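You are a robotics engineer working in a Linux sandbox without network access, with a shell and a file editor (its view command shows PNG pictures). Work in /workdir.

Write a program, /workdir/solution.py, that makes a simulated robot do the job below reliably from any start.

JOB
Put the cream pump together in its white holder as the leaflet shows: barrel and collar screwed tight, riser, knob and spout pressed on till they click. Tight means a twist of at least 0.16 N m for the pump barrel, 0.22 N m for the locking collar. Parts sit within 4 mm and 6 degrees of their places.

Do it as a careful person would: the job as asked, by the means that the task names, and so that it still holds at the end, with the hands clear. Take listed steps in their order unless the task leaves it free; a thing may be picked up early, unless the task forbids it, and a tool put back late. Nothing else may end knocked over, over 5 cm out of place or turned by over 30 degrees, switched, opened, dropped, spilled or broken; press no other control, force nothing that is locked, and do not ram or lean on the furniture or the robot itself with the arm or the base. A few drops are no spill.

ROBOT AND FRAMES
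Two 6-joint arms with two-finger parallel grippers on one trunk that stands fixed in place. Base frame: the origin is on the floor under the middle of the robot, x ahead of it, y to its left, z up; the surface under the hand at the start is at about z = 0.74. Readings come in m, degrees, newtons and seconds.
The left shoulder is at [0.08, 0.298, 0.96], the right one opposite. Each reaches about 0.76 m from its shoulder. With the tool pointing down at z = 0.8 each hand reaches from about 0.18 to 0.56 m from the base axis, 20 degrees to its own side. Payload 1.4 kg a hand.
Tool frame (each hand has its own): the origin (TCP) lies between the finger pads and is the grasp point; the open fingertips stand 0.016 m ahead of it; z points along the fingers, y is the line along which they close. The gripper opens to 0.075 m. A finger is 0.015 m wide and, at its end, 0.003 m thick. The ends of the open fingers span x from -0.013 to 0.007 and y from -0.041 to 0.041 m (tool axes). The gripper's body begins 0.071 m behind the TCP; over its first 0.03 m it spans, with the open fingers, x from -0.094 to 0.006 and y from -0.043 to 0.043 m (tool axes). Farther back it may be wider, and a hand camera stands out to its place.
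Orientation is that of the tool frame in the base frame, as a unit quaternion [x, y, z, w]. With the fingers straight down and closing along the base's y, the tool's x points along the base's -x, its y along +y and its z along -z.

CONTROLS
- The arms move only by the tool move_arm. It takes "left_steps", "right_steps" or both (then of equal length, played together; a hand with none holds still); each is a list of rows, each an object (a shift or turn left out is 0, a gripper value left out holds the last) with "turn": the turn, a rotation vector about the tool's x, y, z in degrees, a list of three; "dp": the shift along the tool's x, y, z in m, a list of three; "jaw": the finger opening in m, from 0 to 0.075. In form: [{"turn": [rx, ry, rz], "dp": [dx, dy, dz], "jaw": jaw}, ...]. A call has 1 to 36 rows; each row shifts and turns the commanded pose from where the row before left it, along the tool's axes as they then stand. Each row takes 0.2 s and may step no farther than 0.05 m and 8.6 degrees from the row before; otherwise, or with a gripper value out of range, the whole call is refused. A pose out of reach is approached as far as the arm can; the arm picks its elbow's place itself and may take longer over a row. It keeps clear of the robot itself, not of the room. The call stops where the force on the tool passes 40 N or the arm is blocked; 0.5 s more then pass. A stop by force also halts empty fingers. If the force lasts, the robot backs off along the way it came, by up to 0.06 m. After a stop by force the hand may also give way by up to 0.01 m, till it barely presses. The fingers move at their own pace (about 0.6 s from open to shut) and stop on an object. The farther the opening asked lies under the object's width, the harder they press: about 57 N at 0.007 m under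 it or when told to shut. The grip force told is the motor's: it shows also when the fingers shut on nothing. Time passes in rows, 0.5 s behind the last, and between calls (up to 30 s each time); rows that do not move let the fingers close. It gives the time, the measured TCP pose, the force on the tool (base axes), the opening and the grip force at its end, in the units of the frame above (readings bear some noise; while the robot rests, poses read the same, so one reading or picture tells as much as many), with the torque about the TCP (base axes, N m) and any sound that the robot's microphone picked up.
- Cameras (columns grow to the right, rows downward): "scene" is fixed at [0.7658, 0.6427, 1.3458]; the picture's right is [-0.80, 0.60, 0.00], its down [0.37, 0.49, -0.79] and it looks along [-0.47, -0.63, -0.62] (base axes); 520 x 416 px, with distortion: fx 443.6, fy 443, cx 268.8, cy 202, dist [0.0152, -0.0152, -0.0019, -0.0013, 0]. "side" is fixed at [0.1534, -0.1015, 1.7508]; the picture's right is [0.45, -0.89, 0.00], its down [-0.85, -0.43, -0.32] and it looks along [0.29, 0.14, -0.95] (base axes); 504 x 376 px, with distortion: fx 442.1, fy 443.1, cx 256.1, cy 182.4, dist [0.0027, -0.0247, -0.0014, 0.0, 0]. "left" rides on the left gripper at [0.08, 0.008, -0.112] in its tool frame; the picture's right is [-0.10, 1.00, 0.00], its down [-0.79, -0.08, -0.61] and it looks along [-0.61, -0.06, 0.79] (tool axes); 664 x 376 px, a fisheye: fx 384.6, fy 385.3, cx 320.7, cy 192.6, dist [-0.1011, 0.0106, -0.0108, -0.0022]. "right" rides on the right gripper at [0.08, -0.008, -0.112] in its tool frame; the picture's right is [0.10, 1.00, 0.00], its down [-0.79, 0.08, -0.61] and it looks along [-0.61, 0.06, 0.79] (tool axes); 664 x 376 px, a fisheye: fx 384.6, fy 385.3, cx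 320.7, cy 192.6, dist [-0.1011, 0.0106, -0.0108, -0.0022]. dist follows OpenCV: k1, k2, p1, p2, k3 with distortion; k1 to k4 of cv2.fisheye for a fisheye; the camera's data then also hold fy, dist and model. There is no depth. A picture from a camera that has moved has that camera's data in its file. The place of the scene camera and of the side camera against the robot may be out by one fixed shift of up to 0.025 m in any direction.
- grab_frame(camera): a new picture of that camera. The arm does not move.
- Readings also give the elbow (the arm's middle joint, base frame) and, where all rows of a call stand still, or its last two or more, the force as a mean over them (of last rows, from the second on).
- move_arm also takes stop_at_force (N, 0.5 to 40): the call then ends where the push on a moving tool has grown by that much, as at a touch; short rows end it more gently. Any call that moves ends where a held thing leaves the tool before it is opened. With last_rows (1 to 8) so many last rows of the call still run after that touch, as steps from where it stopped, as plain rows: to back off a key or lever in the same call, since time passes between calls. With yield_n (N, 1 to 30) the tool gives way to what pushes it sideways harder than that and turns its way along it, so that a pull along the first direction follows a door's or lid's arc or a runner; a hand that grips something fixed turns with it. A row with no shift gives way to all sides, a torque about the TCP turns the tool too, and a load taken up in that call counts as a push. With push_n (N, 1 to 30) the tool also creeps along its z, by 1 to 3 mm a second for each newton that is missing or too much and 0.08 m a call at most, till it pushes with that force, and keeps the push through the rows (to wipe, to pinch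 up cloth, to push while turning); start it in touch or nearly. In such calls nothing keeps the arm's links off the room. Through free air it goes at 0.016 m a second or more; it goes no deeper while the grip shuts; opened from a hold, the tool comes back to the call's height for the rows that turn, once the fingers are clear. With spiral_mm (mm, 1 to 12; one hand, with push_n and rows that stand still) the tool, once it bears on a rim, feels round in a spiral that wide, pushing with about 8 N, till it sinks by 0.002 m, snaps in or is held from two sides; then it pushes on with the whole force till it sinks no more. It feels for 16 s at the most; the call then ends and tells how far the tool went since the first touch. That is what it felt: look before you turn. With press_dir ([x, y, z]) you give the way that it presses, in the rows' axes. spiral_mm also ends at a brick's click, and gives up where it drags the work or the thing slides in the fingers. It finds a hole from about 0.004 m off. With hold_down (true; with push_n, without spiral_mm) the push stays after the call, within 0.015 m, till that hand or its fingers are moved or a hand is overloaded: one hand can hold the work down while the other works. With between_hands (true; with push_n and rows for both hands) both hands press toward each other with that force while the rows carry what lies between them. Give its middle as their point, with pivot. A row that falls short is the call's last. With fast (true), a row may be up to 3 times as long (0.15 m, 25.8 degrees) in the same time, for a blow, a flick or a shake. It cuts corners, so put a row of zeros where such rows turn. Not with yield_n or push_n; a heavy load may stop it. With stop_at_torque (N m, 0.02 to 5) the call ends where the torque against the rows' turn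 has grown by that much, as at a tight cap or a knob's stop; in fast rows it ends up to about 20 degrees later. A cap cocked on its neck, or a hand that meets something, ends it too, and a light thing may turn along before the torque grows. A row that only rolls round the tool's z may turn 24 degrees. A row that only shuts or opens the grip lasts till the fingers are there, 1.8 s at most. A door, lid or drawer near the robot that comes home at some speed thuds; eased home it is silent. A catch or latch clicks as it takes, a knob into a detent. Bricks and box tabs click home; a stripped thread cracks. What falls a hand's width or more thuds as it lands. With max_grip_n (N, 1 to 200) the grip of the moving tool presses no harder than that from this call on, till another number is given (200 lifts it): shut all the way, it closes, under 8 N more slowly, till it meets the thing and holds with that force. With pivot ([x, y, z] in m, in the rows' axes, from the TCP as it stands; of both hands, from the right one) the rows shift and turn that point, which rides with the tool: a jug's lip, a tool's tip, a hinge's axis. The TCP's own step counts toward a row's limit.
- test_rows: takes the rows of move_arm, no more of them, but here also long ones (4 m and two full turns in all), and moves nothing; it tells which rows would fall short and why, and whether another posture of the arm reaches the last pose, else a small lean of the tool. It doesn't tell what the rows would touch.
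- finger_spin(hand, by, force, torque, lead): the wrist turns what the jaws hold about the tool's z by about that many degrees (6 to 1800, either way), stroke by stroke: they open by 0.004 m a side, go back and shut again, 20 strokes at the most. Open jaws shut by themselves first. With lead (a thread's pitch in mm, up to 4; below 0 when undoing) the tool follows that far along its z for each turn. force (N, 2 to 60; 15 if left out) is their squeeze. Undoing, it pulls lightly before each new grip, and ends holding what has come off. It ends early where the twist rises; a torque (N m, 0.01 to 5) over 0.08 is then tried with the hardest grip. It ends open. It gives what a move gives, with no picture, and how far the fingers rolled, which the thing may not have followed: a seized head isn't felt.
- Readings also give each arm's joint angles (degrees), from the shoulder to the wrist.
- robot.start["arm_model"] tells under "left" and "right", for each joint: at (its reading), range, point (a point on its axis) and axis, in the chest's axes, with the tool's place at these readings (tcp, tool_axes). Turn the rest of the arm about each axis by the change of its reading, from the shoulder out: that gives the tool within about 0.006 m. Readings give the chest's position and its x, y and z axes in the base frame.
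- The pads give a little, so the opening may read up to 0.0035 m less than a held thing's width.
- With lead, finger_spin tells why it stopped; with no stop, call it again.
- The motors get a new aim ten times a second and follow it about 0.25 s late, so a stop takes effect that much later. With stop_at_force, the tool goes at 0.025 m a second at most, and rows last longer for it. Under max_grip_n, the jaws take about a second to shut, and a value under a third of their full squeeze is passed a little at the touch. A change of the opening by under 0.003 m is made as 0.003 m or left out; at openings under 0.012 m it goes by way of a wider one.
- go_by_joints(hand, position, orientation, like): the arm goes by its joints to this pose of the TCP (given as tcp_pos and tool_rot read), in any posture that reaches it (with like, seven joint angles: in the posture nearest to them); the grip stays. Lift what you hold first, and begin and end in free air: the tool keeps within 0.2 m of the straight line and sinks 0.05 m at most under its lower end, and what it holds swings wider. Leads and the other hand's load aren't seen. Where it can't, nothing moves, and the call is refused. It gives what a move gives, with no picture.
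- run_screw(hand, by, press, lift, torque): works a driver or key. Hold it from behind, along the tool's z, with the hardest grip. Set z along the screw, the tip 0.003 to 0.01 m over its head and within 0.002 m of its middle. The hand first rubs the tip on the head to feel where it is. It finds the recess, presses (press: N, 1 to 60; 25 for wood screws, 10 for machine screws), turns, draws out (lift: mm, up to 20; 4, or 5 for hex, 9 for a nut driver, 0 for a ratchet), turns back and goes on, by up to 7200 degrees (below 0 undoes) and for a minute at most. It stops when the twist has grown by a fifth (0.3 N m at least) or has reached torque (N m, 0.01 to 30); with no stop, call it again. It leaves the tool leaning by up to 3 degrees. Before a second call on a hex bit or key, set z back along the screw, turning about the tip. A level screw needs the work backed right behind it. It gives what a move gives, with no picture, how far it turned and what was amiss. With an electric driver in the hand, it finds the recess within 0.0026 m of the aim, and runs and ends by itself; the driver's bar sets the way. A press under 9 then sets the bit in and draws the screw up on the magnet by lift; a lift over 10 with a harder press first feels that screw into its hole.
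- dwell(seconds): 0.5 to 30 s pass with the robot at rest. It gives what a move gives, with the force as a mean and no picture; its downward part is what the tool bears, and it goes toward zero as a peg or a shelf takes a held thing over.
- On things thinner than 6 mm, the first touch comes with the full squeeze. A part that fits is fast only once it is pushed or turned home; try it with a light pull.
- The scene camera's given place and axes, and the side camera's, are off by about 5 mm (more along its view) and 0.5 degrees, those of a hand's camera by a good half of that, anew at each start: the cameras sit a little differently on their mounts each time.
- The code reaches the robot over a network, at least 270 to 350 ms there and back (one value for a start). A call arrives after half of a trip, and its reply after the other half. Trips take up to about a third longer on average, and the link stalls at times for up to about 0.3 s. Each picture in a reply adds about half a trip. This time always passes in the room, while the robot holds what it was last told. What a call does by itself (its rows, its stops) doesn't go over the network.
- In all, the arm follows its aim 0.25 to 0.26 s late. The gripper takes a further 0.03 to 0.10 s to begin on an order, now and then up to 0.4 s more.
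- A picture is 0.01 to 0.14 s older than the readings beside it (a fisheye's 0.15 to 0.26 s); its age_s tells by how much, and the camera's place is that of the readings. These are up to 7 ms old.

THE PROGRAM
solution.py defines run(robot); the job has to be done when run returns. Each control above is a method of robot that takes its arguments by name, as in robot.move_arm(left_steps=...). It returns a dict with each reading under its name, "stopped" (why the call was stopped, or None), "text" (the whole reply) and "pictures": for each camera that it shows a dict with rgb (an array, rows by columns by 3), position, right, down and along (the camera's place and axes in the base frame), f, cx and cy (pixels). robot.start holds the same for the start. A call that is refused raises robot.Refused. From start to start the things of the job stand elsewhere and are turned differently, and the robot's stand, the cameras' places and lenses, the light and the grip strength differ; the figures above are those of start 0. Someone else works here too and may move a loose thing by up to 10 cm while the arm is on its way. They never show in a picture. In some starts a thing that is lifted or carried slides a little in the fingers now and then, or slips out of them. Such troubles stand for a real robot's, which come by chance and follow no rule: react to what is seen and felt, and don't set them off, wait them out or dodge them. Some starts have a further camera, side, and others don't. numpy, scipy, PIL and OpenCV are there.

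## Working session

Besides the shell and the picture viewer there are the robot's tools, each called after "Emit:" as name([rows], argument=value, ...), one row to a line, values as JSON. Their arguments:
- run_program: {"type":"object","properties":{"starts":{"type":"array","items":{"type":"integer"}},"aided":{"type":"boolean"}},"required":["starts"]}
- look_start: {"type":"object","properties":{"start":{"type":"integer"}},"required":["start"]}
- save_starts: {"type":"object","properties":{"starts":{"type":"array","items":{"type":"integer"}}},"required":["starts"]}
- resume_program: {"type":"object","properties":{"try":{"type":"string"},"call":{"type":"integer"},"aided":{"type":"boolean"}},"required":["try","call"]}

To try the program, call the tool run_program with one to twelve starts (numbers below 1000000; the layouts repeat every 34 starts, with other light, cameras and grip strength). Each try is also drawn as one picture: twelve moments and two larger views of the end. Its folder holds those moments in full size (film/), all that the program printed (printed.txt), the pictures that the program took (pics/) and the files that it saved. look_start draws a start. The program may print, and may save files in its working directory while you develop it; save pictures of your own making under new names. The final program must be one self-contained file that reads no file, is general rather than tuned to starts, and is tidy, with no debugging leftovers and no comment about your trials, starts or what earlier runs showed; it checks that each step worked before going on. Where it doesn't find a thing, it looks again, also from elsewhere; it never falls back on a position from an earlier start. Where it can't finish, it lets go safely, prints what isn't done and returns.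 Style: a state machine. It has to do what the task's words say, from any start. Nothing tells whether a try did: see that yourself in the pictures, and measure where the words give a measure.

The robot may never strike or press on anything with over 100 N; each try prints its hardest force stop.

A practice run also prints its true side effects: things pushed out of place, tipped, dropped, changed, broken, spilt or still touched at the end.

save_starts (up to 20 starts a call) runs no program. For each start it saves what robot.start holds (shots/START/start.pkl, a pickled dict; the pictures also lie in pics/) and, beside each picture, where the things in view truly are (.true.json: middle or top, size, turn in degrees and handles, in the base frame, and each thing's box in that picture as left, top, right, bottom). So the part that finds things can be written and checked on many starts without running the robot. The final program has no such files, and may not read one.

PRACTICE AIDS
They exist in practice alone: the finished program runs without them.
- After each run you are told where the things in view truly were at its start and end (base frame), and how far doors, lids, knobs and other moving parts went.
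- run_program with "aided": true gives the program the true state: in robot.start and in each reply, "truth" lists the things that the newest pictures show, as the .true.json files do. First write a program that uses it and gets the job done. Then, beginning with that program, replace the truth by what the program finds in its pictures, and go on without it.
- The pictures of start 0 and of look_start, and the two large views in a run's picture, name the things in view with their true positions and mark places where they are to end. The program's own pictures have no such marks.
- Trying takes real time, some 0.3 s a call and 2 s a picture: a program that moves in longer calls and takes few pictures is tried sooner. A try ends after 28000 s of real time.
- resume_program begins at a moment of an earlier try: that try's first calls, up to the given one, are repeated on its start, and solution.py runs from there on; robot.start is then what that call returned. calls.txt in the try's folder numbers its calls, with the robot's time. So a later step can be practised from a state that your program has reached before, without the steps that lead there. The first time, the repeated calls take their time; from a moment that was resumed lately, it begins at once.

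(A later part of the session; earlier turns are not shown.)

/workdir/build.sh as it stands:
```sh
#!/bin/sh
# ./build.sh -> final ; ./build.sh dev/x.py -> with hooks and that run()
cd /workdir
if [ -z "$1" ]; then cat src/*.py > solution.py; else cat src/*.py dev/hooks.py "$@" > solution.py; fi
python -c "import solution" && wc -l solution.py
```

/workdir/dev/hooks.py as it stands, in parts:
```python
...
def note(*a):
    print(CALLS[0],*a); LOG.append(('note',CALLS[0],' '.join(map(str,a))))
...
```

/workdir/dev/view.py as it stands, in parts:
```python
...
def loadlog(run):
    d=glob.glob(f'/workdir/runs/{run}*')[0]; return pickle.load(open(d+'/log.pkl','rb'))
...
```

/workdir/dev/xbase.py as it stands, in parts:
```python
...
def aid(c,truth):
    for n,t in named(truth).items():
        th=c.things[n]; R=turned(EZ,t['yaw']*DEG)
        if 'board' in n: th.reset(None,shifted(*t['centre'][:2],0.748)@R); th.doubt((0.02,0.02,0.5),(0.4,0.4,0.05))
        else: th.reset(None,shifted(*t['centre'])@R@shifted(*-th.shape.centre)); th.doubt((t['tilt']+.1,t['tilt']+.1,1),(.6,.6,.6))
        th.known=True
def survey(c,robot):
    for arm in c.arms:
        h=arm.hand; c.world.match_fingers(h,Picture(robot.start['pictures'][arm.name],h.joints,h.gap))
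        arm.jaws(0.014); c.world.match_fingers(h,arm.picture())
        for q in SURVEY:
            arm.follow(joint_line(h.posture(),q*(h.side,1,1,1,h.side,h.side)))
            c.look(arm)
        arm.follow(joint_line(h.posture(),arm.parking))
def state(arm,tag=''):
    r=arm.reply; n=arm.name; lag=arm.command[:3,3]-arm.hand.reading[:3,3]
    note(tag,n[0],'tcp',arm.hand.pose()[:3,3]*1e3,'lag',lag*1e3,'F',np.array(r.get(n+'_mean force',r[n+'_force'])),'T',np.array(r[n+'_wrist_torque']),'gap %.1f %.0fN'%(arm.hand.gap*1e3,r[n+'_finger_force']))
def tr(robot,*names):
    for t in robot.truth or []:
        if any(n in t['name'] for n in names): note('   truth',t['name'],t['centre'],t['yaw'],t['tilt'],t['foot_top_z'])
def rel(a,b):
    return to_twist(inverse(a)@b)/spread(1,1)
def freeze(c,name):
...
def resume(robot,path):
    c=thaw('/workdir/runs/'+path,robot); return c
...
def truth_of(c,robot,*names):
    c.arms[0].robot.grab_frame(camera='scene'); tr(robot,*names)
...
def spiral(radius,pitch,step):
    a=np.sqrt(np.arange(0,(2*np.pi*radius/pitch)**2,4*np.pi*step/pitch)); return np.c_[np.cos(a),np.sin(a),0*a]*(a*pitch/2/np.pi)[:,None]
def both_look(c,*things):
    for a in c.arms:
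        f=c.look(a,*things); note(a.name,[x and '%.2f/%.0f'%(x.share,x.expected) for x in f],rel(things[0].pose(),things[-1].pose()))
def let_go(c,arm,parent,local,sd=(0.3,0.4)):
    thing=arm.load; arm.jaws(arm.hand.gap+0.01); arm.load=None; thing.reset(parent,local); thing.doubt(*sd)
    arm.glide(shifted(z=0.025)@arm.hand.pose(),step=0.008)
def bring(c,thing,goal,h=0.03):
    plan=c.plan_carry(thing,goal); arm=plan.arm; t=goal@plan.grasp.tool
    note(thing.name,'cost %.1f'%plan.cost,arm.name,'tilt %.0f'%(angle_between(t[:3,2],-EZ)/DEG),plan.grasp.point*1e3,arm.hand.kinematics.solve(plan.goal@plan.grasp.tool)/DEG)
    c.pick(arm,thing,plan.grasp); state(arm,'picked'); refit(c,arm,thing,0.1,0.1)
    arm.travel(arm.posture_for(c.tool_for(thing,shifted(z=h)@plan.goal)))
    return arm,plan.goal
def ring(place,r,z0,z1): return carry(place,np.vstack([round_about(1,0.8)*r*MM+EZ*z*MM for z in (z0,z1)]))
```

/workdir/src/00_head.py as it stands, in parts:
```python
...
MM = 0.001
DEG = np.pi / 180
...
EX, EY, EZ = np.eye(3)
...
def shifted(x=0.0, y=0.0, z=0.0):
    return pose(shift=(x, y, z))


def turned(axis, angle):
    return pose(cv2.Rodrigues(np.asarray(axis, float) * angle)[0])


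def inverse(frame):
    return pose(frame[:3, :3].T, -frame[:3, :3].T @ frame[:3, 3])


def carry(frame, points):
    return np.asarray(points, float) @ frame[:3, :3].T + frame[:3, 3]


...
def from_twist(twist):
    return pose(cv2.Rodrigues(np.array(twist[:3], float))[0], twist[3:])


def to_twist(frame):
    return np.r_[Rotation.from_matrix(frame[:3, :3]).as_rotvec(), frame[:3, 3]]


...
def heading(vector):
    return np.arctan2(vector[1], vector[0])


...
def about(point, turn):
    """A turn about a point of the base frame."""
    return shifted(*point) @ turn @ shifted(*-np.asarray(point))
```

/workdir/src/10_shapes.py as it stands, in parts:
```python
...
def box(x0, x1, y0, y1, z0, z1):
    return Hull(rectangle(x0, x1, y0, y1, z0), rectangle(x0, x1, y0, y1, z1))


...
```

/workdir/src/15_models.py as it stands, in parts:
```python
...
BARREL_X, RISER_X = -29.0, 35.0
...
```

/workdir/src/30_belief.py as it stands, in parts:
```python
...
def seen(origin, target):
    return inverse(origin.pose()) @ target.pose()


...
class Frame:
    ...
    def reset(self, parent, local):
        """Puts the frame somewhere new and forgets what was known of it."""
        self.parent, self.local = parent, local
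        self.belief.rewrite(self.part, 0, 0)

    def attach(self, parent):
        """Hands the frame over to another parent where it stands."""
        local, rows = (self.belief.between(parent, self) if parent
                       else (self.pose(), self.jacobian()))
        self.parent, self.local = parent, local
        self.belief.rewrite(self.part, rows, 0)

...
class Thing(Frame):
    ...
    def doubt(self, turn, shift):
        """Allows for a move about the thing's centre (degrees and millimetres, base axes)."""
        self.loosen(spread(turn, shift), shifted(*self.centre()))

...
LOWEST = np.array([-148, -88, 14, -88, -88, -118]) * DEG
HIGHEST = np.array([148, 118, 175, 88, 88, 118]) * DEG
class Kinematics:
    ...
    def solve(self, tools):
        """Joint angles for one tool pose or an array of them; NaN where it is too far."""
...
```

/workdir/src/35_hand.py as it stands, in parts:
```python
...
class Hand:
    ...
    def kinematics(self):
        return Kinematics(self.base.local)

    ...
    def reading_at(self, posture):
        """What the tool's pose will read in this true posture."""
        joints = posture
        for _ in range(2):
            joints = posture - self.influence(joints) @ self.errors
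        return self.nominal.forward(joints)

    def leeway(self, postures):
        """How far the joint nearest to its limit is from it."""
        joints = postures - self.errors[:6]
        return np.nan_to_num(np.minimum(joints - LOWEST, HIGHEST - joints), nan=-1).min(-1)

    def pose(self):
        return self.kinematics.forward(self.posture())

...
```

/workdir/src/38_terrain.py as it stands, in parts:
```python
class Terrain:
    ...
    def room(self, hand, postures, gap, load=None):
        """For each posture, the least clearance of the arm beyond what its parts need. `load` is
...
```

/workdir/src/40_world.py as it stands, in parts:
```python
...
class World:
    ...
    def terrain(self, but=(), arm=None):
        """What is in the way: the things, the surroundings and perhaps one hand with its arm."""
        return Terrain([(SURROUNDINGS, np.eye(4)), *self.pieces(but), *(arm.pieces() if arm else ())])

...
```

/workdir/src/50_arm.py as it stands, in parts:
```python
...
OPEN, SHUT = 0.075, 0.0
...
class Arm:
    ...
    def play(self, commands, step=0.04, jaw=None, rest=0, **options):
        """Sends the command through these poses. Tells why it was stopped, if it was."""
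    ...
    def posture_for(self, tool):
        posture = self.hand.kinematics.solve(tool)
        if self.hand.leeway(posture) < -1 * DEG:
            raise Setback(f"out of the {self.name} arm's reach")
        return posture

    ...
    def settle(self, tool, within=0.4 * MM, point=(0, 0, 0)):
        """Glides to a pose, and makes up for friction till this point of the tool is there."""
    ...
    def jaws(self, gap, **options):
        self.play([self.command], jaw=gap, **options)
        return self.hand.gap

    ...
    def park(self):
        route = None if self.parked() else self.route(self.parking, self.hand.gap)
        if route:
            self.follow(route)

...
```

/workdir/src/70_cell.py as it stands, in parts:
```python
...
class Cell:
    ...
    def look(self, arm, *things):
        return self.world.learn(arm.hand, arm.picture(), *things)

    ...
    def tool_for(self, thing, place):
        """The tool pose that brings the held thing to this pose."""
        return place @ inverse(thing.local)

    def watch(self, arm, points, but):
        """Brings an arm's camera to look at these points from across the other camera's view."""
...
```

```bash
cd /workdir && python - <<'E'
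import re
p='src/35_hand.py'; s=open(p).read()
s=s.replace('''        """How far the joint nearest to its limit is from it."""
        joints = postures - self.errors[:6]
        return np.nan_to_num(np.minimum(joints - LOWEST, HIGHEST - joints), nan=-1).min(-1)
''','''        """How far the joint nearest to its limit is from it. The elbow's last degrees count for
        less, as they add little reach."""
        joints = postures - self.errors[:6]
        spare = np.minimum(joints - LOWEST, HIGHEST - joints)
        bend = joints[..., 2] - LOWEST[2]
        spare[..., 2] = np.minimum(spare[..., 2], 0.5 * bend * abs(bend))
        return np.nan_to_num(spare, nan=-1).min(-1)
''')
open(p,'w').write(s)
E
cat >> dev/xbase.py <<'E'
def align(c,arm,thing,base,seat,h,n=2,watch=True):
    for k in range(n):
        for a in ([arm.partner,arm] if watch else [arm]):
            f=c.look(a,base,thing); note('   ',a.name[0],['%.2f/%.0f'%(x.share,x.expected) for x in f],rel(base.pose()@seat,thing.pose()))
        arm.settle(c.tool_for(thing,base.pose()@seat@shifted(z=h)),0.5*MM,point=thing.local[:3,3])
def sunk(arm,thing,base,seat,tag=''):
    state(arm,tag+str(rel(base.pose()@seat,thing.pose()).round(1)))
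def cmd(arm,*shifts,**k):
    "shifts of the command in base axes from where it stands"
    c0=arm.command; return arm.play([shifted(*s)@c0 for s in shifts],**k)
def feel(arm,thing,base,seat,entry,radius=4,press=3.2):
    h=lambda: (inverse(base.pose()@seat)@thing.pose())[2,3]
    cmd(arm,(0,0,entry-press*MM-h()),step=0.002); sunk(arm,thing,base,seat,'down ')
    if h()>entry-2*MM:
        S=spiral(radius*MM,1.2*MM,1.5*MM); cmd(arm,*S); sunk(arm,thing,base,seat,'out ')
        cmd(arm,*(S[::-1]-S[-1]+np.linspace(0,-3*MM,len(S))[:,None]*EZ)); sunk(arm,thing,base,seat,'back ')
def seat_of(base,goal): return inverse(base.pose())@goal
E
cat > dev/x3.py <<'E'
def experiment(robot):
    c=Cell(robot); aid(c,robot.truth); T=c.things; H=T['holder']; body=T['body']
    H.reset(None,shifted(0.487,0.001,0.747)@turned(EZ,-90*DEG)); H.doubt((.02,.02,1),(1.5,1.5,.5)); H.known=True
    for n,t in T.items():
        if 'board' in n: t.doubt((0,0,.5),(1,1,0))
    T['leaflet'].reset(None,shifted(0.77,0.115,0.74)@turned(EZ,-86*DEG)); T['leaflet'].known=True
    survey(c,robot); freeze(c,'survey')
    seat=shifted(z=MM); arm,goal=bring(c,body,H.pose()@seat)
    c.watch(arm.partner,carry(goal,box(-55,55,-26,26,10,30).corners/1),[body,H])
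    align(c,arm,body,H,seat,0.013); feel(arm,body,H,seat,0.009); cmd(arm,(0,0,-0.006),step=0.002); sunk(arm,body,H,seat,'end ')
    let_go(c,arm,H,seat); both_look(c,H,body); tr(robot,'body'); arm.partner.park(); freeze(c,'body')
    for name,x,top,z in (('first ball',BARREL_X,30.4,14),('second ball',RISER_X,41.5,8)):
        ball=T[name]; arm,goal=bring(c,ball,body.pose()@shifted(x*MM,0,top*MM+0.003),0.02); seat=seat_of(body,goal)@shifted(z=-0.003)
        align(c,arm,ball,body,seat,0.001,2,False); sunk(arm,ball,body,seat)
        let_go(c,arm,body,shifted(x*MM,0,z*MM)); c.look(arm,body); tr(robot,'ball')
    freeze(c,'balls')
    barrel=T['barrel']; arm,goal=bring(c,barrel,body.pose()@shifted(BARREL_X*MM,0,0.0202),0.035); seat=seat_of(body,goal)
    c.watch(arm.partner,ring(goal,20,0,60),[body,barrel,H])
    align(c,arm,barrel,body,seat,0.014); tr(robot,'barrel','body'); freeze(c,'barrel_hover')
E
./build.sh dev/xbase.py dev/x3.py
```

```text
1493 solution.py
```

Emit:
run_program(starts=[0], aided=true)

```text
start 0: the program ran to its end; ended at 266 s after 166 calls; force stops 0; side effects: pump barrel is still touched; picture: runs/016_start0/film.png
truly, at the start (base frame, m): valve body middle [0.329, 0.316, 0.767], turned -8.0 degrees; valve ball middle [0.53, 0.302, 0.755], turned 159.0 degrees; valve ball middle [0.406, 0.387, 0.747], turned 130.0 degrees; return spring middle [0.296, 0.065, 0.767], turned -22.0 degrees; pump plunger middle [0.62, 0.127, 0.777], turned 12.0 degrees; cover plate middle [0.347, -0.291, 0.754], turned 133.0 degrees; pump barrel middle [0.465, 0.327, 0.798], turned -75.0 degrees; riser tube middle [0.452, -0.24, 0.808], turned -81.0 degrees; locking collar middle [0.6, 0.008, 0.75], turned -3.0 degrees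; pump knob middle [0.596, -0.149, 0.752], turned 122.0 degrees; pump spout middle [0.465, -0.313, 0.779], turned -81.0 degrees; drying board middle [0.448, 0.245, 0.752], turned -90.0 degrees; drying board middle [0.403, -0.248, 0.76], turned -81.0 degrees; red plug middle [0.384, 0.558, 0.747], turned -90.0 degrees; green plug middle [0.3, 0.558, 0.747], turned -90.0 degrees; yellow price ticket middle [0.45, -0.729, 0.77], turned -90.0 degrees
truly, at the end (base frame, m): valve body middle [0.488, 0.001, 0.768], turned -90.0 degrees; valve ball middle [0.488, 0.031, 0.769], turned 73.0 degrees; valve ball middle [0.488, -0.033, 0.763], turned 115.0 degrees; return spring middle [0.296, 0.065, 0.767], turned -22.0 degrees; pump plunger middle [0.62, 0.127, 0.777], turned 12.0 degrees; cover plate middle [0.347, -0.291, 0.754], turned 133.0 degrees; pump barrel middle [0.486, 0.031, 0.83], turned -142.0 degrees; riser tube middle [0.452, -0.24, 0.808], turned -81.0 degrees; locking collar middle [0.6, 0.008, 0.75], turned -3.0 degrees; pump knob middle [0.596, -0.149, 0.752], turned 122.0 degrees; pump spout middle [0.465, -0.313, 0.779], turned -81.0 degrees; drying board middle [0.403, -0.248, 0.76], turned -81.0 degrees; drying board middle [0.448, 0.245, 0.752], turned -90.0 degrees; leaflet middle [0.77, 0.115, 0.873], turned -86.0 degrees
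] T [-0.01 -0.04  0.03] gap 30.6 57N
72 end [ 0.1  0.1  0.2 -0.4  0.5 -1.2] l tcp [487.   -32.18 789.03] lag [ 0.8  -1.14 -1.43] F [0.8 0.  0.4] T [0.02 0.02 0.  ] gap 30.6 57N
75 left ['0.53/103', '0.66/91'] [-0.06  0.07  0.02 -0.15  0.05  0.86]
76 right ['0.57/108', '0.49/39'] [-0.06  0.01  0.   -0.02  0.24  0.7 ]
76    truth valve body [0.488, 0.001, 0.768] -90.0 0 [0.748, 0.789]
77 SNAP body
77 first ball cost 1.6 left tilt 0 [0. 0. 7.] [-38.03  58.79  59.94  62.36   1.41  97.17]
93 picked l tcp [528.06 303.16 789.96] lag [0.93 0.33 0.75] F [-4.6  0.9 -2.2] T [ 0.03 -0.07  0.04] gap 12.0 57N
94    in hand 0.66 [ 0.    0.    0.   -0.06  0.15 -0.18]
96     l ['0.66/79', '0.74/9'] [-0.65 -0.63  0.28  0.74 -3.11 27.  ]
101     l ['0.60/69', '0.60/10'] [ 0.15  0.23 -0.2  -0.73 -0.43  0.17]
105 [ 0.1 -0.2 -0.1  1.2  0.3  2.7] l tcp [489.11  28.92 799.99] lag [-0.07  0.58 -3.48] F [-4.9  3.9  0.1] T [ 0.   -0.03 -0.04] gap 12.0 57N
108    truth valve ball [0.488, 0.03, 0.769] -80.0 82 [0.76, 0.778]
108    truth valve ball [0.406, 0.387, 0.747] 130.0 0 [0.74, 0.754]
108 second ball cost 2.3 left tilt 10 [0. 0. 7.] [ -31.22   63.8    50.21   64.39   10.6  -106.34]
121 picked l tcp [404.79 389.29 784.38] lag [1.18 1.19 1.64] F [-0.1  0.1 -3.2] T [ 0.02 -0.01 -0.05] gap 12.0 57N
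122    in hand 0.53 [-0.   -0.    0.    0.08 -0.84 -0.52]
124     l ['0.66/80', '0.70/10'] [-0.04 -0.03 -0.49 -3.33  1.17 30.63]
129     l ['0.59/62', '0.65/9'] [ 0.11  0.54  0.21 -2.02  1.5  -1.9 ]
133 [ 0.2 -0.4 -0.1  1.   0.   1.2] l tcp [489.43 -32.87 810.17] lag [-1.81  0.69 -2.03] F [ 3.6 -2.3 -1.8] T [-0.07 -0.03 -0.04] gap 12.0 57N
136    truth valve ball [0.488, 0.03, 0.769] -81.0 82 [0.76, 0.778]
136    truth valve ball [0.488, -0.034, 0.763] 114.0 48 [0.753, 0.773]
136 SNAP balls
136 barrel cost 1.3 left tilt 20 [ 0.  0. 70.] [-33.02  46.75  71.87  42.78  -0.09  -3.21]
151 picked l tcp [462.59 327.89 849.45] lag [3.37 0.3  1.84] F [ 0.4 -0.4 -4. ] T [ 0.06 -0.08 -0.02] gap 39.8 57N
152    in hand 0.53 [-0.1   0.26 -0.09 -0.28 -0.32  0.2 ]
155     r ['0.55/64', '0.59/48'] [ 0.64  0.24  0.66 -3.91  1.15 40.73]
156     l ['0.65/46', '0.64/136'] [ 0.6   0.03  0.41 -2.56  1.75 40.82]
161     r ['0.55/49', '0.59/48'] [-0.11  0.13 -0.11 -0.48  0.02 11.18]
162     l ['0.66/48', '0.65/135'] [-0.05  0.    0.05 -0.52  0.23 11.39]
166    truth valve body [0.488, 0.001, 0.768] -90.0 0 [0.748, 0.789]
166    truth pump barrel [0.486, 0.031, 0.83] -142.0 0 [0.779, 0.881]
166 SNAP barrel_hover
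```

```bash
cd /workdir && head -22 runs/016_start0/printed.txt | cut -c1-200; cat > dev/moves.py <<'E'
"moves.py RUN a b: commanded vs achieved moves"
from view import *
L=loadlog(sys.argv[1]); a,b=int(sys.argv[2]),int(sys.argv[3]); last={}
for e in L:
    if e[0]!='call' or e[2]=='grab_frame': continue
    r=e[4]
    for n in ('left','right'):
        T=pose(Rotation.from_quat(r[n+'_tool_rot']).as_matrix(),r[n+'_tcp_pos'])
        if a<=e[1]<=b and n+'_steps' in e[3] and n in last:
            C=last[n]
            for row in e[3][n+'_steps']: C=C@from_twist(np.r_[np.array(row['turn'])*DEG,row['dp']])
            rv=lambda X: (last[n][:3,:3]@to_twist(inverse(last[n])@X)[:3]/DEG).round(1)
            print(e[1],n[0],len(e[3][n+'_steps']),'cmd',((C-last[n])[:3,3]*1e3).round(1),rv(C),'got',((T-last[n])[:3,3]*1e3).round(1),rv(T),'F',r[n+'_force'],'t',r['time_s'])
        last[n]=T
E
cd dev && python moves.py 016 94 105; python moves.py 016 152 166
```

```text
40 SNAP survey
40 body cost 2.2 left tilt 20 [35.  0. 33.] [-38.62  58.89  61.16  40.63   3.66   5.65]
55 picked l tcp [355.69 310.29 818.69] lag [1.91 1.13 2.81] F [ 0.  -0.3 -6.3] T [ 0.   -0.16  0.04] gap 30.6 57N
56    in hand 0.62 [-0.38  0.07  0.18 -0.9  -0.89 -0.23]
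59     r ['0.61/121', '0.52/41'] [ 0.15 -0.18  0.8  -4.78  4.07 33.97]
60     l ['0.68/56', '0.53/122'] [ 0.24 -0.76 -0.08 -0.44  1.59 35.56]
65     r ['0.56/109', '0.49/53'] [-0.91  1.1   0.61  1.75 -2.73 11.79]
66     l ['0.65/81', '0.55/120'] [-0.23  0.34  0.3  -0.83  1.2  11.61]
71 down [ 0.1  0.1  0.2 -0.3  0.5  4.4] l tcp [486.97 -32.32 794.61] lag [ 0.8  -1.14 -1.03] F [-2.1  1.8  0.4] T [-0.01 -0.04  0.03] gap 30.6 57N
72 end [ 0.1  0.1  0.2 -0.4  0.5 -1.2] l tcp [487.   -32.18 789.03] lag [ 0.8  -1.14 -1.43] F [0.8 0.  0.4] T [0.02 0.02 0.  ] gap 30.6 57N
75 left ['0.53/103', '0.66/91'] [-0.06  0.07  0.02 -0.15  0.05  0.86]
76 right ['0.57/108', '0.49/39'] [-0.06  0.01  0.   -0.02  0.24  0.7 ]
76    truth valve body [0.488, 0.001, 0.768] -90.0 0 [0.748, 0.789]
77 SNAP body
77 first ball cost 1.6 left tilt 0 [0. 0. 7.] [-38.03  58.79  59.94  62.36   1.41  97.17]
93 picked l tcp [528.06 303.16 789.96] lag [0.93 0.33 0.75] F [-4.6  0.9 -2.2] T [ 0.03 -0.07  0.04] gap 12.0 57N
94    in hand 0.66 [ 0.    0.    0.   -0.06  0.15 -0.18]
96     l ['0.66/79', '0.74/9'] [-0.65 -0.63  0.28  0.74 -3.11 27.  ]
101     l ['0.60/69', '0.60/10'] [ 0.15  0.23 -0.2  -0.73 -0.43  0.17]
105 [ 0.1 -0.2 -0.1  1.2  0.3  2.7] l tcp [489.11  28.92 799.99] lag [-0.07  0.58 -3.48] F [-4.9  3.9  0.1] T [ 0.   -0.03 -0.04] gap 12.0 57N
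108    truth valve ball [0.488, 0.03, 0.769] -80.0 82 [0.76, 0.778]
108    truth valve ball [0.406, 0.387, 0.747] 130.0 0 [0.74, 0.754]
95 l 17 cmd [ -43.9 -282.1   36.2] [  0.   -1.5 -60.2] got [ -44.8 -283.1   41. ] [ -0.3  -1.8 -59.8] F [-5.1, 3.3, 0.5] t 168.1
97 l 2 cmd [  2.1   1.2 -26.1] [ 0.9 -0.2 -0.2] got [  0.6   0.6 -26. ] [ 0.8  0.2 -0.4] F [-5.4, 4.1, 0.3] t 170.1
98 l 1 cmd [ 1.1  0.5 -0.1] [ 0.  -0.4  0.1] got [ 2.  -0.1 -0.7] [ 0.1 -0.6 -0.2] F [-8.0, 6.8, 0.8] t 171.2
99 l 1 cmd [-1.   0.6  0.6] [-0.1  0.2  0.3] got [-0.3  0.4 -0.1] [ 0.1  0.1 -0. ] F [3.2, -3.7, -0.6] t 172.2
100 l 1 cmd [-0.7  0.2  0.7] [-0.2  0.1  0.3] got [-0.3  1.6 -0.9] [0.1 0.1 0.4] F [-3.3, 2.2, -2.3] t 173.2
102 l 1 cmd [ 0.8 -0.3  0.9] [-0.3  0.   0.2] got [0.9 0.7 0.5] [-0.6  0.1  0.2] F [6.5, -4.4, -0.7] t 175.0
103 l 1 cmd [-0.9 -1.1  0.5] [ 0.2 -0.  -0.1] got [ 0.3 -1.5  2.6] [ 0.1 -0.2 -0. ] F [-5.4, 2.9, -0.3] t 176.1
104 l 1 cmd [-1.2  0.4 -2.1] [ 0.1  0.2 -0. ] got [-2.9  1.  -3.5] [ 0.3  0.5 -0.1] F [5.6, -4.5, 0.0] t 177.1
105 l 1 cmd [ 1.7 -0.6  1.4] [-0.2 -0.3  0.1] got [ 2.5 -1.4  3.2] [-0.3 -0.5  0. ] F [-4.9, 3.9, 0.1] t 178.1
153 l 18 cmd [  22.  -307.8   35.6] [  0.2  -1.7 -66.6] got [  23.3 -307.1   39.2] [  0.3  -2.  -66.3] F [-4.4, 3.3, -1.0] t 249.5
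154 r 15 cmd [ 151.2  254.8 -195.2] [37.1  9.1 12.2] got [ 153.1  252.3 -197.5] [36.7  8.8 12. ] F [-4.0, -1.1, 1.9] t 254.0
157 l 2 cmd [ -2.5  -1.7 -27. ] [ 0.4  0.5 -0.4] got [ -5.2  -0.6 -28. ] [ 0.4  0.8 -0.5] F [2.7, -1.4, -0.4] t 256.7
158 l 1 cmd [ 2.9 -1.3  1.1] [-0.1 -0.3 -0. ] got [ 3.6 -2.5  1.3] [-0.2 -0.3  0. ] F [-6.6, 4.7, -2.0] t 257.7
159 l 1 cmd [-0.8  1.2 -0.2] [ 0.1 -0.  -0. ] got [-1.3  0.5 -2.2] [ 0.3  0.  -0.1] F [8.7, -4.7, -1.0] t 258.8
160 l 1 cmd [0.6 0.7 2. ] [-0.2 -0.1  0.1] got [ 0.3  0.4 -0.1] [ 0.  -0.  -0.1] F [-0.3, 0.6, -3.6] t 259.9
163 l 1 cmd [-0.6 -0.1  2.6] [-0. -0. -0.] got [-0.1  0.4  3.7] [-0.1 -0.2 -0. ] F [-4.2, 3.2, -3.7] t 262.3
164 l 1 cmd [-0.2 -0.7 -0.7] [ 0.   0.1 -0. ] got [-1.2 -0.3 -0.3] [ 0.2  0.1 -0.1] F [7.7, -3.7, -2.0] t 263.4
165 l 1 cmd [ 1.  -0.4 -0.4] [-0.1  0.1  0.1] got [ 3.2 -0.9  2.8] [-0.3 -0.2  0.1] F [-7.2, 5.1, -1.9] t 264.4
166 l 1 cmd [-2.2  0.5 -3.2] [ 0.2  0.2 -0. ] got [-4.   1.2 -6. ] [ 0.5  0.5 -0. ] F [5.7, -3.5, -1.4] t 265.4
```

```bash
cd /workdir/dev && cat plot.py; cat > t20.py <<'E'
from view import *
K={'left':Kinematics(shifted(0.06,0.3,0.96)),'right':Kinematics(shifted(0.06,-0.3,0.96))}
L=loadlog(sys.argv[1]); last={}; n='left'; cmdq=None
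for e in L:
    if e[0]!='call' or e[2]=='grab_frame': continue
    r=e[4]; T=pose(Rotation.from_quat(r[n+'_tool_rot']).as_matrix(),r[n+'_tcp_pos'])
    if n+'_steps' in e[3] and n in last:
        C=last[n]
        for row in e[3][n+'_steps']: C=C@from_twist(np.r_[np.array(row['turn'])*DEG,row['dp']])
        q0=K[n].solve(last[n]); dc=(K[n].solve(C)-q0)/DEG; dg=(K[n].solve(T)-q0)/DEG
        if int(sys.argv[2])<=e[1]<=int(sys.argv[3]): print(e[1],' | '.join('%6.2f %5.2f'%(a,b-a) for a,b in zip(dc,dg)))
    last[n]=T
E
python t20.py 016 78 166
```

```text
import numpy as np, cv2
COL=[(200,0,0),(0,150,0),(0,0,220),(200,140,0),(150,0,200),(0,160,160),(0,0,0)]
def plot(series,w=600,h=260,title='',x=None):
    im=np.full((h,w,3),255,np.uint8); lo=min(np.min(s) for s in series); hi=max(np.max(s) for s in series); hi+=1e-9
    Y=lambda v:(h-15-(np.asarray(v)-lo)/(hi-lo)*(h-35))
    step=10**np.floor(np.log10((hi-lo)/2)); step*=1 if (hi-lo)/step<10 else 2
    for v in np.arange(np.ceil(lo/step),hi/step)*step:
        cv2.line(im,(0,int(Y(v))),(w,int(Y(v))),(225,225,225)); cv2.putText(im,'%g'%round(v,6),(2,int(Y(v))),0,0.35,(90,90,90))
    for s,c in zip(series,COL):
        xx=np.arange(len(s)) if x is None else np.asarray(x); X=30+(xx-xx.min())/(xx.max()-xx.min())*(w-40); P=np.c_[X,Y(s)].round().astype(np.int32)
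        cv2.polylines(im,[P],False,c,1,cv2.LINE_AA)
        for p in P: cv2.circle(im,tuple(p),2,c,-1)
    cv2.putText(im,title,(60,14),0,0.45,(0,0,0)); return im
78  33.78  0.01 |  -3.06 -0.14 |  10.33 -1.05 |  14.50  1.28 |  -2.35  0.22 |  64.16 -0.20
80   0.21 -0.06 |   1.92 -0.34 |   2.39  0.82 |  -4.22 -0.58 |  -0.18  0.19 |   0.60 -0.44
81   0.04 -0.07 |   0.29  0.23 |  -0.80  0.55 |   0.56 -0.63 |  -0.12  0.01 |   0.41  0.39
82   0.07 -0.01 |  -0.23  0.24 |  -0.55 -0.47 |   0.63  0.41 |  -0.02 -0.14 |  -0.39  0.45
83   0.01 -0.04 |  -0.24  0.21 |   0.47 -0.56 |  -0.41  0.42 |   0.14 -0.09 |  -0.45  0.17
85   0.11 -0.02 |   0.76 -0.48 |   1.47  0.71 |  -2.36 -0.68 |   0.10 -0.15 |  -0.26  0.10
86  -0.03  0.00 |   0.51  0.23 |  -0.80 -0.53 |   0.75  0.40 |   0.14 -0.10 |  -0.11 -0.15
88   0.05  0.02 |  -0.29  0.35 |   0.67 -0.70 |  -0.55  0.53 |  -0.03  0.03 |   0.22 -0.24
89  -0.07  0.06 |  -0.23  0.01 |   0.58 -0.13 |  -0.45 -0.03 |   0.10 -0.07 |   0.15 -0.17
90  -0.06  0.12 |  -0.01 -0.28 |   0.14  0.43 |   0.03 -0.50 |   0.07  0.06 |   0.17 -0.11
91  -0.12 -0.04 |   0.28 -0.28 |  -0.43  0.49 |   0.50 -0.55 |  -0.06  0.05 |   0.11 -0.11
92   0.00 -0.06 |   0.00 -0.12 |   0.00  0.31 |   0.00  0.01 |   0.00 -0.12 |   0.00  0.19
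93   0.03  0.03 |  -2.71  0.68 |  -1.66 -0.22 |   4.36  0.22 |  -0.00 -0.01 |   0.03  0.03
95 -33.18 -0.07 |   1.87 -0.63 | -11.91  0.05 |   8.90  0.23 |   0.93  0.27 |  26.98 -0.49
97  -0.01 -0.04 |   2.28  0.06 |   1.87 -0.22 |  -3.78  0.46 |  -0.84  0.36 |   0.28  0.09
98   0.04 -0.05 |  -0.15  0.19 |   0.37 -0.19 |  -0.50 -0.11 |  -0.25 -0.19 |  -0.02  0.24
99   0.05 -0.02 |  -0.20  0.25 |   0.21 -0.30 |   0.10  0.10 |   0.20 -0.15 |  -0.23  0.26
100   0.02  0.08 |  -0.25  0.16 |   0.30  0.09 |  -0.10 -0.10 |   0.15 -0.21 |  -0.26  0.00
102   0.10  0.20 |   0.01 -0.22 |  -0.24  0.45 |   0.08 -0.31 |   0.22  0.31 |  -0.10  0.13
103  -0.20  0.02 |   0.06 -0.03 |  -0.22 -0.40 |   0.26  0.22 |  -0.14 -0.07 |  -0.12 -0.01
104  -0.02 -0.07 |   0.03  0.02 |   0.40  0.27 |  -0.22  0.07 |   0.07  0.01 |   0.01  0.01
105   0.07 -0.04 |  -0.02 -0.06 |  -0.28 -0.27 |  -0.07  0.12 |  -0.00 -0.07 |  -0.01  0.04
106   0.00  0.03 |   0.00 -0.08 |   0.00  0.14 |   0.00 -0.15 |   0.00  0.06 |   0.00  0.03
107   0.08 -0.12 |  -1.60  0.10 |  -2.78  0.34 |   4.37 -0.18 |   0.00 -0.01 |   0.08 -0.01
109  63.84  0.44 | -27.89 -0.58 |  40.76  0.58 |  -7.84 -0.21 |   7.74  0.13 | -161.04  0.60
110   0.05 -0.09 |   8.85  0.08 |   6.72  0.10 | -15.47 -0.30 |  -0.01  0.01 |   0.05 -0.26
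112   0.22 -0.11 |   2.69 -0.37 |   0.13  0.53 |  -2.63 -0.32 |   0.05 -0.05 |   0.20 -0.09
113   0.19  0.08 |   0.41  0.28 |  -0.66 -0.48 |   0.44  0.29 |  -0.06  0.02 |   0.21 -0.16
114  -0.08  0.02 |  -0.27  0.25 |   0.49 -0.09 |  -0.30  0.28 |  -0.02  0.02 |   0.16 -0.19
115  -0.02  0.09 |  -0.25  0.05 |   0.09  0.11 |  -0.28 -0.10 |  -0.02  0.13 |   0.19  0.09
117   0.06 -0.16 |   1.50 -0.10 |   0.49 -0.49 |  -2.18  0.56 |   0.05 -0.13 |  -0.05  0.10
118   0.12 -0.04 |   0.12 -0.01 |   0.36  0.14 |  -0.44 -0.18 |  -0.03  0.03 |  -0.06 -0.18
120   0.00 -0.05 |   0.00 -0.04 |   0.00  0.01 |   0.00  0.02 |   0.00  0.00 |   0.00 -0.05
121  -0.03 -0.07 |  -3.96  0.20 |  -1.05  0.42 |   4.97 -0.48 |   0.00  0.03 |  -0.03  0.02
123 -57.44  0.28 |  24.32 -0.71 | -58.56  0.35 |  26.16  0.29 |   2.13 -0.30 | -42.90  0.46
125  -0.09 -0.29 |   2.45  0.29 |   2.04 -0.43 |  -4.55 -0.07 |  -0.06 -0.08 |  -0.58 -0.30
126   0.32 -0.03 |  -0.35 -0.01 |   0.53  0.56 |   0.19 -0.73 |   0.05  0.03 |   0.26 -0.22
127   0.03 -0.02 |   0.01  0.05 |  -0.55 -0.48 |   0.73  0.25 |  -0.03  0.03 |   0.22 -0.20
128   0.02  0.02 |  -0.04 -0.08 |   0.46  0.59 |  -0.23 -0.18 |  -0.03  0.09 |   0.21 -0.12
130  -0.10  0.13 |  -0.07  0.38 |  -0.49 -1.43 |   0.03  1.12 |  -0.04  0.01 |   0.11  0.20
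131  -0.08 -0.02 |  -0.28  0.23 |   1.26 -0.23 |  -0.86  0.21 |  -0.04  0.01 |  -0.20  0.06
132   0.02  0.05 |  -0.22  0.09 |   0.23  0.29 |  -0.21 -0.38 |  -0.01  0.10 |  -0.06  0.10
133  -0.05 -0.07 |  -0.10 -0.08 |  -0.28  0.06 |   0.38 -0.26 |  -0.10 -0.30 |  -0.10  0.05
134   0.00  0.04 |   0.00  0.24 |   0.00 -0.49 |   0.00  0.41 |   0.00  0.07 |   0.00  0.05
135   0.03  0.06 |  -1.14 -0.04 |  -3.52  0.54 |   4.66 -0.42 |  -0.00 -0.14 |   0.03  0.07
137  33.80  0.02 | -37.67 -0.83 |  58.34  0.31 | -34.86  0.31 | -21.21  0.39 |  74.07 -0.39
139  -0.14  0.05 |   2.95  0.03 |   1.24  0.30 |  -2.98 -0.33 |  -0.05  0.06 |   0.23  0.01
140  -0.06  0.03 |  -0.01  0.07 |  -0.33  0.17 |   0.36 -0.35 |  -0.18  0.14 |   0.04 -0.05
141  -0.03  0.05 |  -0.07  0.13 |  -0.17 -0.26 |   0.35  0.25 |  -0.14  0.11 |   0.05  0.06
143  -0.07 -0.12 |   1.10 -0.16 |   1.46  0.13 |  -2.78  0.02 |   0.06 -0.15 |   0.04  0.03
144   0.11  0.00 |   0.16 -0.15 |  -0.18  0.35 |   0.04  0.03 |   0.02 -0.02 |  -0.10  0.22
145  -0.00 -0.00 |   0.14 -0.07 |  -0.35 -0.17 |  -0.03 -0.04 |   0.02 -0.35 |  -0.22 -0.08
146  -0.00  0.05 |   0.07  0.22 |   0.17 -0.12 |   0.03 -0.07 |   0.34 -0.14 |   0.08 -0.10
148   0.07 -0.09 |  -0.27  0.20 |   0.31 -0.10 |  -0.06 -0.08 |   0.17 -0.18 |   0.09 -0.11
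149  -0.01  0.03 |  -0.15  0.19 |  -0.07 -0.41 |   0.19  0.41 |   0.14  0.17 |   0.13 -0.04
150   0.00 -0.08 |   0.00 -0.03 |   0.00 -0.01 |   0.00  0.07 |   0.00 -0.09 |   0.00  0.19
151   0.01  0.16 |  -2.81  0.20 |  -2.93  0.39 |   5.72 -0.22 |   0.00  0.01 |   0.01  0.01
153 -35.65  0.11 |  18.70 -0.22 | -37.94 -0.37 |  14.94  0.31 |  11.14 -0.17 |  29.05 -0.14
157  -0.34 -0.00 |   1.31 -0.36 |   3.78  0.79 |  -4.49 -0.12 |  -0.05  0.18 |   0.11 -0.02
158   0.03 -0.04 |   0.43  0.27 |  -0.95 -0.51 |   0.21  0.19 |  -0.06  0.05 |   0.07 -0.08
159   0.04 -0.14 |  -0.28  0.22 |   0.52  0.05 |  -0.20 -0.13 |  -0.05 -0.14 |   0.08 -0.03
160   0.14 -0.09 |  -0.21  0.24 |  -0.05  0.04 |   0.13 -0.13 |   0.14 -0.10 |   0.03  0.13
163  -0.04  0.05 |  -0.28 -0.22 |  -0.11  0.17 |   0.34 -0.14 |   0.02 -0.08 |  -0.00  0.05
164  -0.06 -0.07 |   0.22 -0.27 |  -0.25  0.37 |   0.16 -0.09 |   0.04 -0.14 |  -0.06  0.06
165   0.07  0.10 |   0.27  0.13 |  -0.37 -0.90 |   0.09  0.50 |   0.14  0.05 |  -0.06  0.07
166  -0.10 -0.10 |  -0.13  0.05 |   0.90  0.46 |  -0.50 -0.12 |  -0.05 -0.15 |  -0.07  0.01
```

```bash
cd /workdir && cat > dev/x4.py <<'E'
def twist(arm,point,angle,drop=0,n=None,**k):
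    c0=arm.command; n=n or int(abs(angle)/(6*DEG))+1
    return arm.play([shifted(z=-drop*s)@about(point,turned(EZ,angle*s))@c0 for s in np.linspace(0,1,n+1)[1:]],**k)
def experiment(robot):
    c=resume(robot,'016_start0/snap_barrel_hover.pkl'); T=c.things; arm=c.arms[0]; body=T['body']; H=T['holder']; b=T['barrel']
    seat=shifted(BARREL_X*MM,0,0.0202)@turned(EZ,heading(seen(body,b)[:3,0]))
    for k in range(5):
        cmd(arm,(0,0,-0.003)); sunk(arm,b,body,seat)
    both_look(c,body,b); tr(robot,'barrel','body')
    for k in range(6):
        twist(arm,b.pose()[:3,3],-8*DEG); sunk(arm,b,body,seat)
    both_look(c,body,b); tr(robot,'barrel','body')
E
./build.sh dev/xbase.py dev/x4.py
```

```text
1486 solution.py
```

Emit:
resume_program(try="016_start0", call=166, aided=true)

```text
start 0: the program ran to its end; ended at 281 s after 15 calls; force stops 0; side effects: pump barrel is still touched; picture: runs/017_start0/film.png
truly, at the start (base frame, m): valve body middle [0.329, 0.316, 0.767], turned -8.0 degrees; valve ball middle [0.53, 0.302, 0.755], turned 159.0 degrees; valve ball middle [0.406, 0.387, 0.747], turned 130.0 degrees; return spring middle [0.296, 0.065, 0.767], turned -22.0 degrees; pump plunger middle [0.62, 0.127, 0.777], turned 12.0 degrees; cover plate middle [0.347, -0.291, 0.754], turned 133.0 degrees; pump barrel middle [0.465, 0.327, 0.798], turned -75.0 degrees; riser tube middle [0.452, -0.24, 0.808], turned -81.0 degrees; locking collar middle [0.6, 0.008, 0.75], turned -3.0 degrees; pump knob middle [0.596, -0.149, 0.752], turned 122.0 degrees; pump spout middle [0.465, -0.313, 0.779], turned -81.0 degrees; drying board middle [0.448, 0.245, 0.752], turned -90.0 degrees; drying board middle [0.403, -0.248, 0.76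], turned -81.0 degrees; red plug middle [0.384, 0.558, 0.747], turned -90.0 degrees; green plug middle [0.3, 0.558, 0.747], turned -90.0 degrees; yellow price ticket middle [0.45, -0.729, 0.77], turned -90.0 degrees
truly, at the end (base frame, m): valve body middle [0.488, 0.001, 0.769], turned -90.0 degrees; valve ball middle [0.489, 0.031, 0.769], turned 169.0 degrees; valve ball middle [0.489, -0.033, 0.763], turned 114.0 degrees; return spring middle [0.296, 0.065, 0.767], turned -22.0 degrees; pump plunger middle [0.62, 0.127, 0.777], turned 12.0 degrees; cover plate middle [0.347, -0.291, 0.754], turned 133.0 degrees; pump barrel middle [0.489, 0.03, 0.828], turned 172.0 degrees; riser tube middle [0.452, -0.24, 0.808], turned -81.0 degrees; locking collar middle [0.6, 0.008, 0.75], turned -3.0 degrees; pump knob middle [0.596, -0.149, 0.752], turned 122.0 degrees; pump spout middle [0.465, -0.313, 0.779], turned -81.0 degrees; drying board middle [0.403, -0.248, 0.76], turned -81.0 degrees; drying board middle [0.448, 0.245, 0.752], turned -90.0 degrees; leaflet middle [0.77, 0.115, 0.873], turned -86.0 degrees
1 [-0.4  0.1  0.   0.4 -2.6  9.4] l tcp [485.08  31.48 853.21] lag [ 1.8  -0.85 -1.87] F [ 7.4 -5.1  1.5] T [0.03 0.02 0.02] gap 39.8 57N
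2 [-0.4 -0.1  0.1  0.7 -2.9  8.7] l tcp [484.87  31.68 852.53] lag [ 2.   -1.05 -4.17] F [-5.   3.8 -1.2] T [ 0.04 -0.08 -0.01] gap 39.8 57N
3 [-0.3 -0.1  0.2 -0.5 -2.9  7.9] l tcp [485.55  32.56 851.72] lag [ 1.3  -1.95 -6.37] F [ 1.4 -1.3  5.9] T [0.17 0.09 0.  ] gap 39.8 56N
4 [ 0.1  0.1  0.1 -1.3 -0.8  6.7] l tcp [487.05  31.97 850.49] lag [-0.2  -1.35 -8.27] F [ 5.2 -3.5 10. ] T [0.37 0.11 0.04] gap 39.8 56N
5 [ 0.2  0.1  0.1 -1.  -0.6  5.8] l tcp [486.86  31.61 849.65] lag [  0.    -0.95 -10.47] F [ 2.3 -2.1 12.8] T [0.42 0.17 0.04] gap 39.8 57N
6 left ['0.64/47', '0.63/135'] [  0.3    0.05 -45.06 -29.16   0.59  29.38]
7 right ['0.56/49', '0.61/47'] [  0.31   0.05 -45.04 -29.2    0.5   29.23]
7    truth valve body [0.488, 0.001, 0.769] -90.0 0 [0.748, 0.789]
7    truth pump barrel [0.488, 0.03, 0.828] -141.0 0 [0.777, 0.878]
8 [ 0.5  0.2 -7.5 -1.5  0.2  8.6] l tcp [487.57  31.85 852.44] lag [ -2.3   -1.43 -10.37] F [-8.2  4.3  8.9] T [ 0.24 -0.1   0.15] gap 39.8 56N
9 [  0.7   0.1 -15.7  -0.9   0.4   8.7] l tcp [487.38  31.77 852.54] lag [ -3.71  -0.71 -10.67] F [-3.   1.7  8.2] T [ 0.31 -0.1   0.12] gap 39.8 56N
10 [  1.   -0.2 -23.8  -0.5   0.5   8.4] l tcp [487.48  32.17 852.22] lag [ -5.21  -0.33 -10.47] F [ 0.5 -0.9  8.8] T [ 0.44 -0.09  0.13] gap 39.8 56N
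11 [  1.1  -0.5 -31.7  -0.2   1.1   8.1] l tcp [488.3   32.08 851.89] lag [ -7.21   0.7  -10.17] F [-6.   3.4  6.7] T [ 0.23 -0.2   0.1 ] gap 39.8 56N
12 [  1.2  -0.9 -39.8   0.9   1.5   7.9] l tcp [488.54  31.5  851.72] lag [-8.36  2.38 -9.97] F [-7.8  3.9  6.2] T [ 0.12 -0.19  0.13] gap 39.8 56N
13 [  1.3  -1.1 -47.8   1.    1.2   8.1] l tcp [488.79  31.81 851.92] lag [ -9.19   3.2  -10.07] F [-6.8  4.1  3.6] T [ 0.11 -0.25  0.1 ] gap 39.8 56N
14 left ['0.79/21', '0.61/137'] [ -0.47  -0.55 -92.92 -29.3    0.64  29.44]
15 right ['0.53/49', '0.64/62'] [ -0.49  -0.48 -92.87 -29.33   0.7   29.72]
15    truth valve body [0.488, 0.001, 0.769] -90.0 1 [0.748, 0.79]
15    truth pump barrel [0.489, 0.03, 0.828] 172.0 1 [0.777, 0.878]
```

```bash
cd /workdir && cat >> dev/xbase.py <<'E'
def go(arm,tools,press=0,**k):
    return arm.play([shifted(z=-press)@arm.hand.reading_at(arm.posture_for(t)) for t in tools],**k)
def arc(tool,point,a,b,step=7*DEG):
    return [about(point,turned(EZ,x))@tool for x in np.linspace(a,b,int(abs(b-a)/step)+2)[1:]]
def span(arm,tool,point,gap,but):
    A=np.arange(-180,181,5)*DEG; tools=np.array([about(point,turned(EZ,x))@tool for x in A]); q=arm.hand.kinematics.solve(tools)
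    ok=arm.hand.leeway(q)>4*DEG; ok[ok]=arm.world.terrain(but,arm.partner.hand).room(arm.hand,q[ok],gap)>0
    hi=36+np.argmin(np.r_[ok[36:],False])-1; lo=36-np.argmin(np.r_[ok[36::-1],False])+1
    return A[lo],A[hi]
def Tz(arm,point):
    r=arm.reply; n=arm.name; F=np.array(r[n+'_force']); return (np.array(r[n+'_wrist_torque'])+np.cross(arm.hand.pose()[:3,3]-point,F))[2]
def screw_test(c,robot,arm,b,base,seat,n,press=0.004,piece=30,name='barrel'):
    P=(base.pose()@seat)[:3,3]; total=0
    for k in range(n):
        tool=arm.hand.pose(); off=(P-b.pose()[:3,3])*(1,1,0); tool=shifted(*off)@tool
        lo,hi=span(arm,tool,P,arm.grasp.width+0.008,[b])
        if k:
            go(arm,[tool]); arm.jaws(arm.grasp.width+0.008); b.attach(base); go(arm,arc(tool,P,0,hi)); tool=about(P,turned(EZ,hi))@tool; lo-=hi
            arm.jaws(SHUT); b.attach(arm.hand)
        A=np.linspace(0,lo,int(-lo/(piece*DEG))+2); out=[]
        for a0,a1 in zip(A,A[1:]):
            go(arm,arc(tool,P,a0,a1),press); lag=rel(arm.hand.reading,arm.command)[:3]@arm.hand.reading[2,:3]
            out.append('%.0f:z%.1f T%.2f l%.1f F%.0f'%((total+a1)/DEG,arm.hand.pose()[2,3]*1e3,Tz(arm,P),lag,arm.reply[arm.name+'_force'][2]))
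        total+=lo; note(' | '.join(out)); truth_of(c,robot,name)
E
cat > dev/x4.py <<'E'
def experiment(robot):
    c=resume(robot,'016_start0/snap_barrel_hover.pkl'); T=c.things; arm=c.arms[0]; body=T['body']; H=T['holder']; b=T['barrel']
    seat=shifted(BARREL_X*MM,0,0.0202)@turned(EZ,heading(seen(body,b)[:3,0]))
    arm.partner.park()
    go(arm,[c.tool_for(b,body.pose()@seat@shifted(z=0.009))],0.003); sunk(arm,b,body,seat)
    screw_test(c,robot,arm,b,body,seat,6); freeze(c,'a')
E
./build.sh dev/xbase.py dev/x4.py
```

```text
1504 solution.py
```

Emit:
resume_program(try="016_start0", call=166, aided=true)

```text
start 0: the program ran to its end; ended at 390 s after 66 calls; force stops 0; side effects: pump barrel is still touched; picture: runs/018_start0/film.png
truly, at the start (base frame, m): valve body middle [0.329, 0.316, 0.767], turned -8.0 degrees; valve ball middle [0.53, 0.302, 0.755], turned 159.0 degrees; valve ball middle [0.406, 0.387, 0.747], turned 130.0 degrees; return spring middle [0.296, 0.065, 0.767], turned -22.0 degrees; pump plunger middle [0.62, 0.127, 0.777], turned 12.0 degrees; cover plate middle [0.347, -0.291, 0.754], turned 133.0 degrees; pump barrel middle [0.465, 0.327, 0.798], turned -75.0 degrees; riser tube middle [0.452, -0.24, 0.808], turned -81.0 degrees; locking collar middle [0.6, 0.008, 0.75], turned -3.0 degrees; pump knob middle [0.596, -0.149, 0.752], turned 122.0 degrees; pump spout middle [0.465, -0.313, 0.779], turned -81.0 degrees; drying board middle [0.448, 0.245, 0.752], turned -90.0 degrees; drying board middle [0.403, -0.248, 0.76], turned -81.0 degrees; red plug middle [0.384, 0.558, 0.747], turned -90.0 degrees; green plug middle [0.3, 0.558, 0.747], turned -90.0 degrees; yellow price ticket middle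 [0.45, -0.729, 0.77], turned -90.0 degrees
truly, at the end (base frame, m): valve body middle [0.487, 0.001, 0.769], turned -90.0 degrees; valve ball middle [0.486, -0.035, 0.764], turned 139.0 degrees; return spring middle [0.296, 0.065, 0.767], turned -22.0 degrees; pump plunger middle [0.62, 0.127, 0.777], turned 12.0 degrees; cover plate middle [0.347, -0.291, 0.754], turned 133.0 degrees; pump barrel middle [0.485, 0.03, 0.82], turned -69.0 degrees; riser tube middle [0.452, -0.24, 0.808], turned -81.0 degrees; locking collar middle [0.6, 0.008, 0.75], turned -3.0 degrees; pump knob middle [0.596, -0.149, 0.752], turned 122.0 degrees; pump spout middle [0.465, -0.313, 0.779], turned -81.0 degrees; drying board middle [0.448, 0.245, 0.752], turned -90.0 degrees; leaflet middle [0.77, 0.115, 0.873], turned -86.0 degrees; drying board middle [0.403, -0.248, 0.76], turned -81.0 degrees
2 [-0.4 -0.  -0.1  1.2 -2.7  9.2] l tcp [484.49  31.09 853.  ] lag [ 2.39 -0.68 -3.05] F [ 7.4 -4.5  2.8] T [0.1  0.07 0.05] gap 39.8 56N
6 -26:z851.8 T0.15 l-0.2 F-5 | -52:z852.1 T0.13 l-0.1 F-4 | -79:z852.4 T0.09 l-0.3 F-4 | -105:z853.7 T0.08 l-0.5 F-2
7    truth pump barrel [0.487, 0.03, 0.827] 117.0 1 [0.776, 0.878]
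18 -131:z855.9 T0.10 l-0.3 F4 | -158:z855.4 T0.09 l-0.5 F3 | -184:z855.5 T0.10 l-0.6 F4 | -211:z855.6 T0.05 l-0.4 F1 | -237:z855.5 T0.09 l-0.4 F4 | -264:z855.2 T0.09 l-0.4 F1 | -290:z857.3 T0.15 l-0.5 F4
19    truth pump barrel [0.486, 0.03, 0.826] -66.0 2 [0.775, 0.877]
30 -316:z859.4 T0.08 l-0.5 F4 | -343:z859.1 T0.14 l-0.4 F4 | -369:z858.9 T0.09 l-0.5 F5 | -396:z858.8 T0.15 l-0.4 F0 | -422:z858.8 T0.08 l-0.5 F-0 | -449:z858.4 T0.11 l-0.5 F0 | -475:z859.9 T0.09 l-0.4 F-0
31    truth pump barrel [0.486, 0.031, 0.825] 110.0 2 [0.773, 0.876]
42 -501:z861.7 T0.10 l-0.2 F7 | -526:z861.7 T0.08 l-0.6 F7 | -552:z861.8 T0.07 l-0.8 F6 | -578:z861.7 T0.10 l-0.4 F2 | -604:z861.3 T0.05 l-0.6 F-0 | -629:z861.4 T0.11 l-0.6 F3 | -655:z862.4 T0.10 l-0.5 F0
43    truth pump barrel [0.487, 0.031, 0.823] -68.0 2 [0.772, 0.874]
54 -681:z865.8 T0.07 l-0.4 F8 | -706:z865.2 T0.09 l-0.3 F8 | -732:z865.1 T0.07 l-0.4 F3 | -758:z865.3 T0.12 l-0.9 F7 | -784:z865.2 T0.11 l-0.6 F4 | -809:z865.2 T0.10 l-0.6 F3 | -835:z866.1 T0.10 l-0.7 F6
55    truth pump barrel [0.486, 0.03, 0.822] 113.0 2 [0.77, 0.873]
65 -864:z868.7 T0.13 l-0.5 F7 | -893:z867.6 T0.13 l-0.8 F6 | -922:z866.8 T0.09 l-0.7 F6 | -952:z866.8 T0.08 l-1.1 F5 | -981:z866.8 T0.12 l-1.1 F2 | -1010:z866.6 T0.10 l-0.7 F1
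66    truth pump barrel [0.485, 0.03, 0.82] -69.0 2 [0.769, 0.871]
66 SNAP a
```

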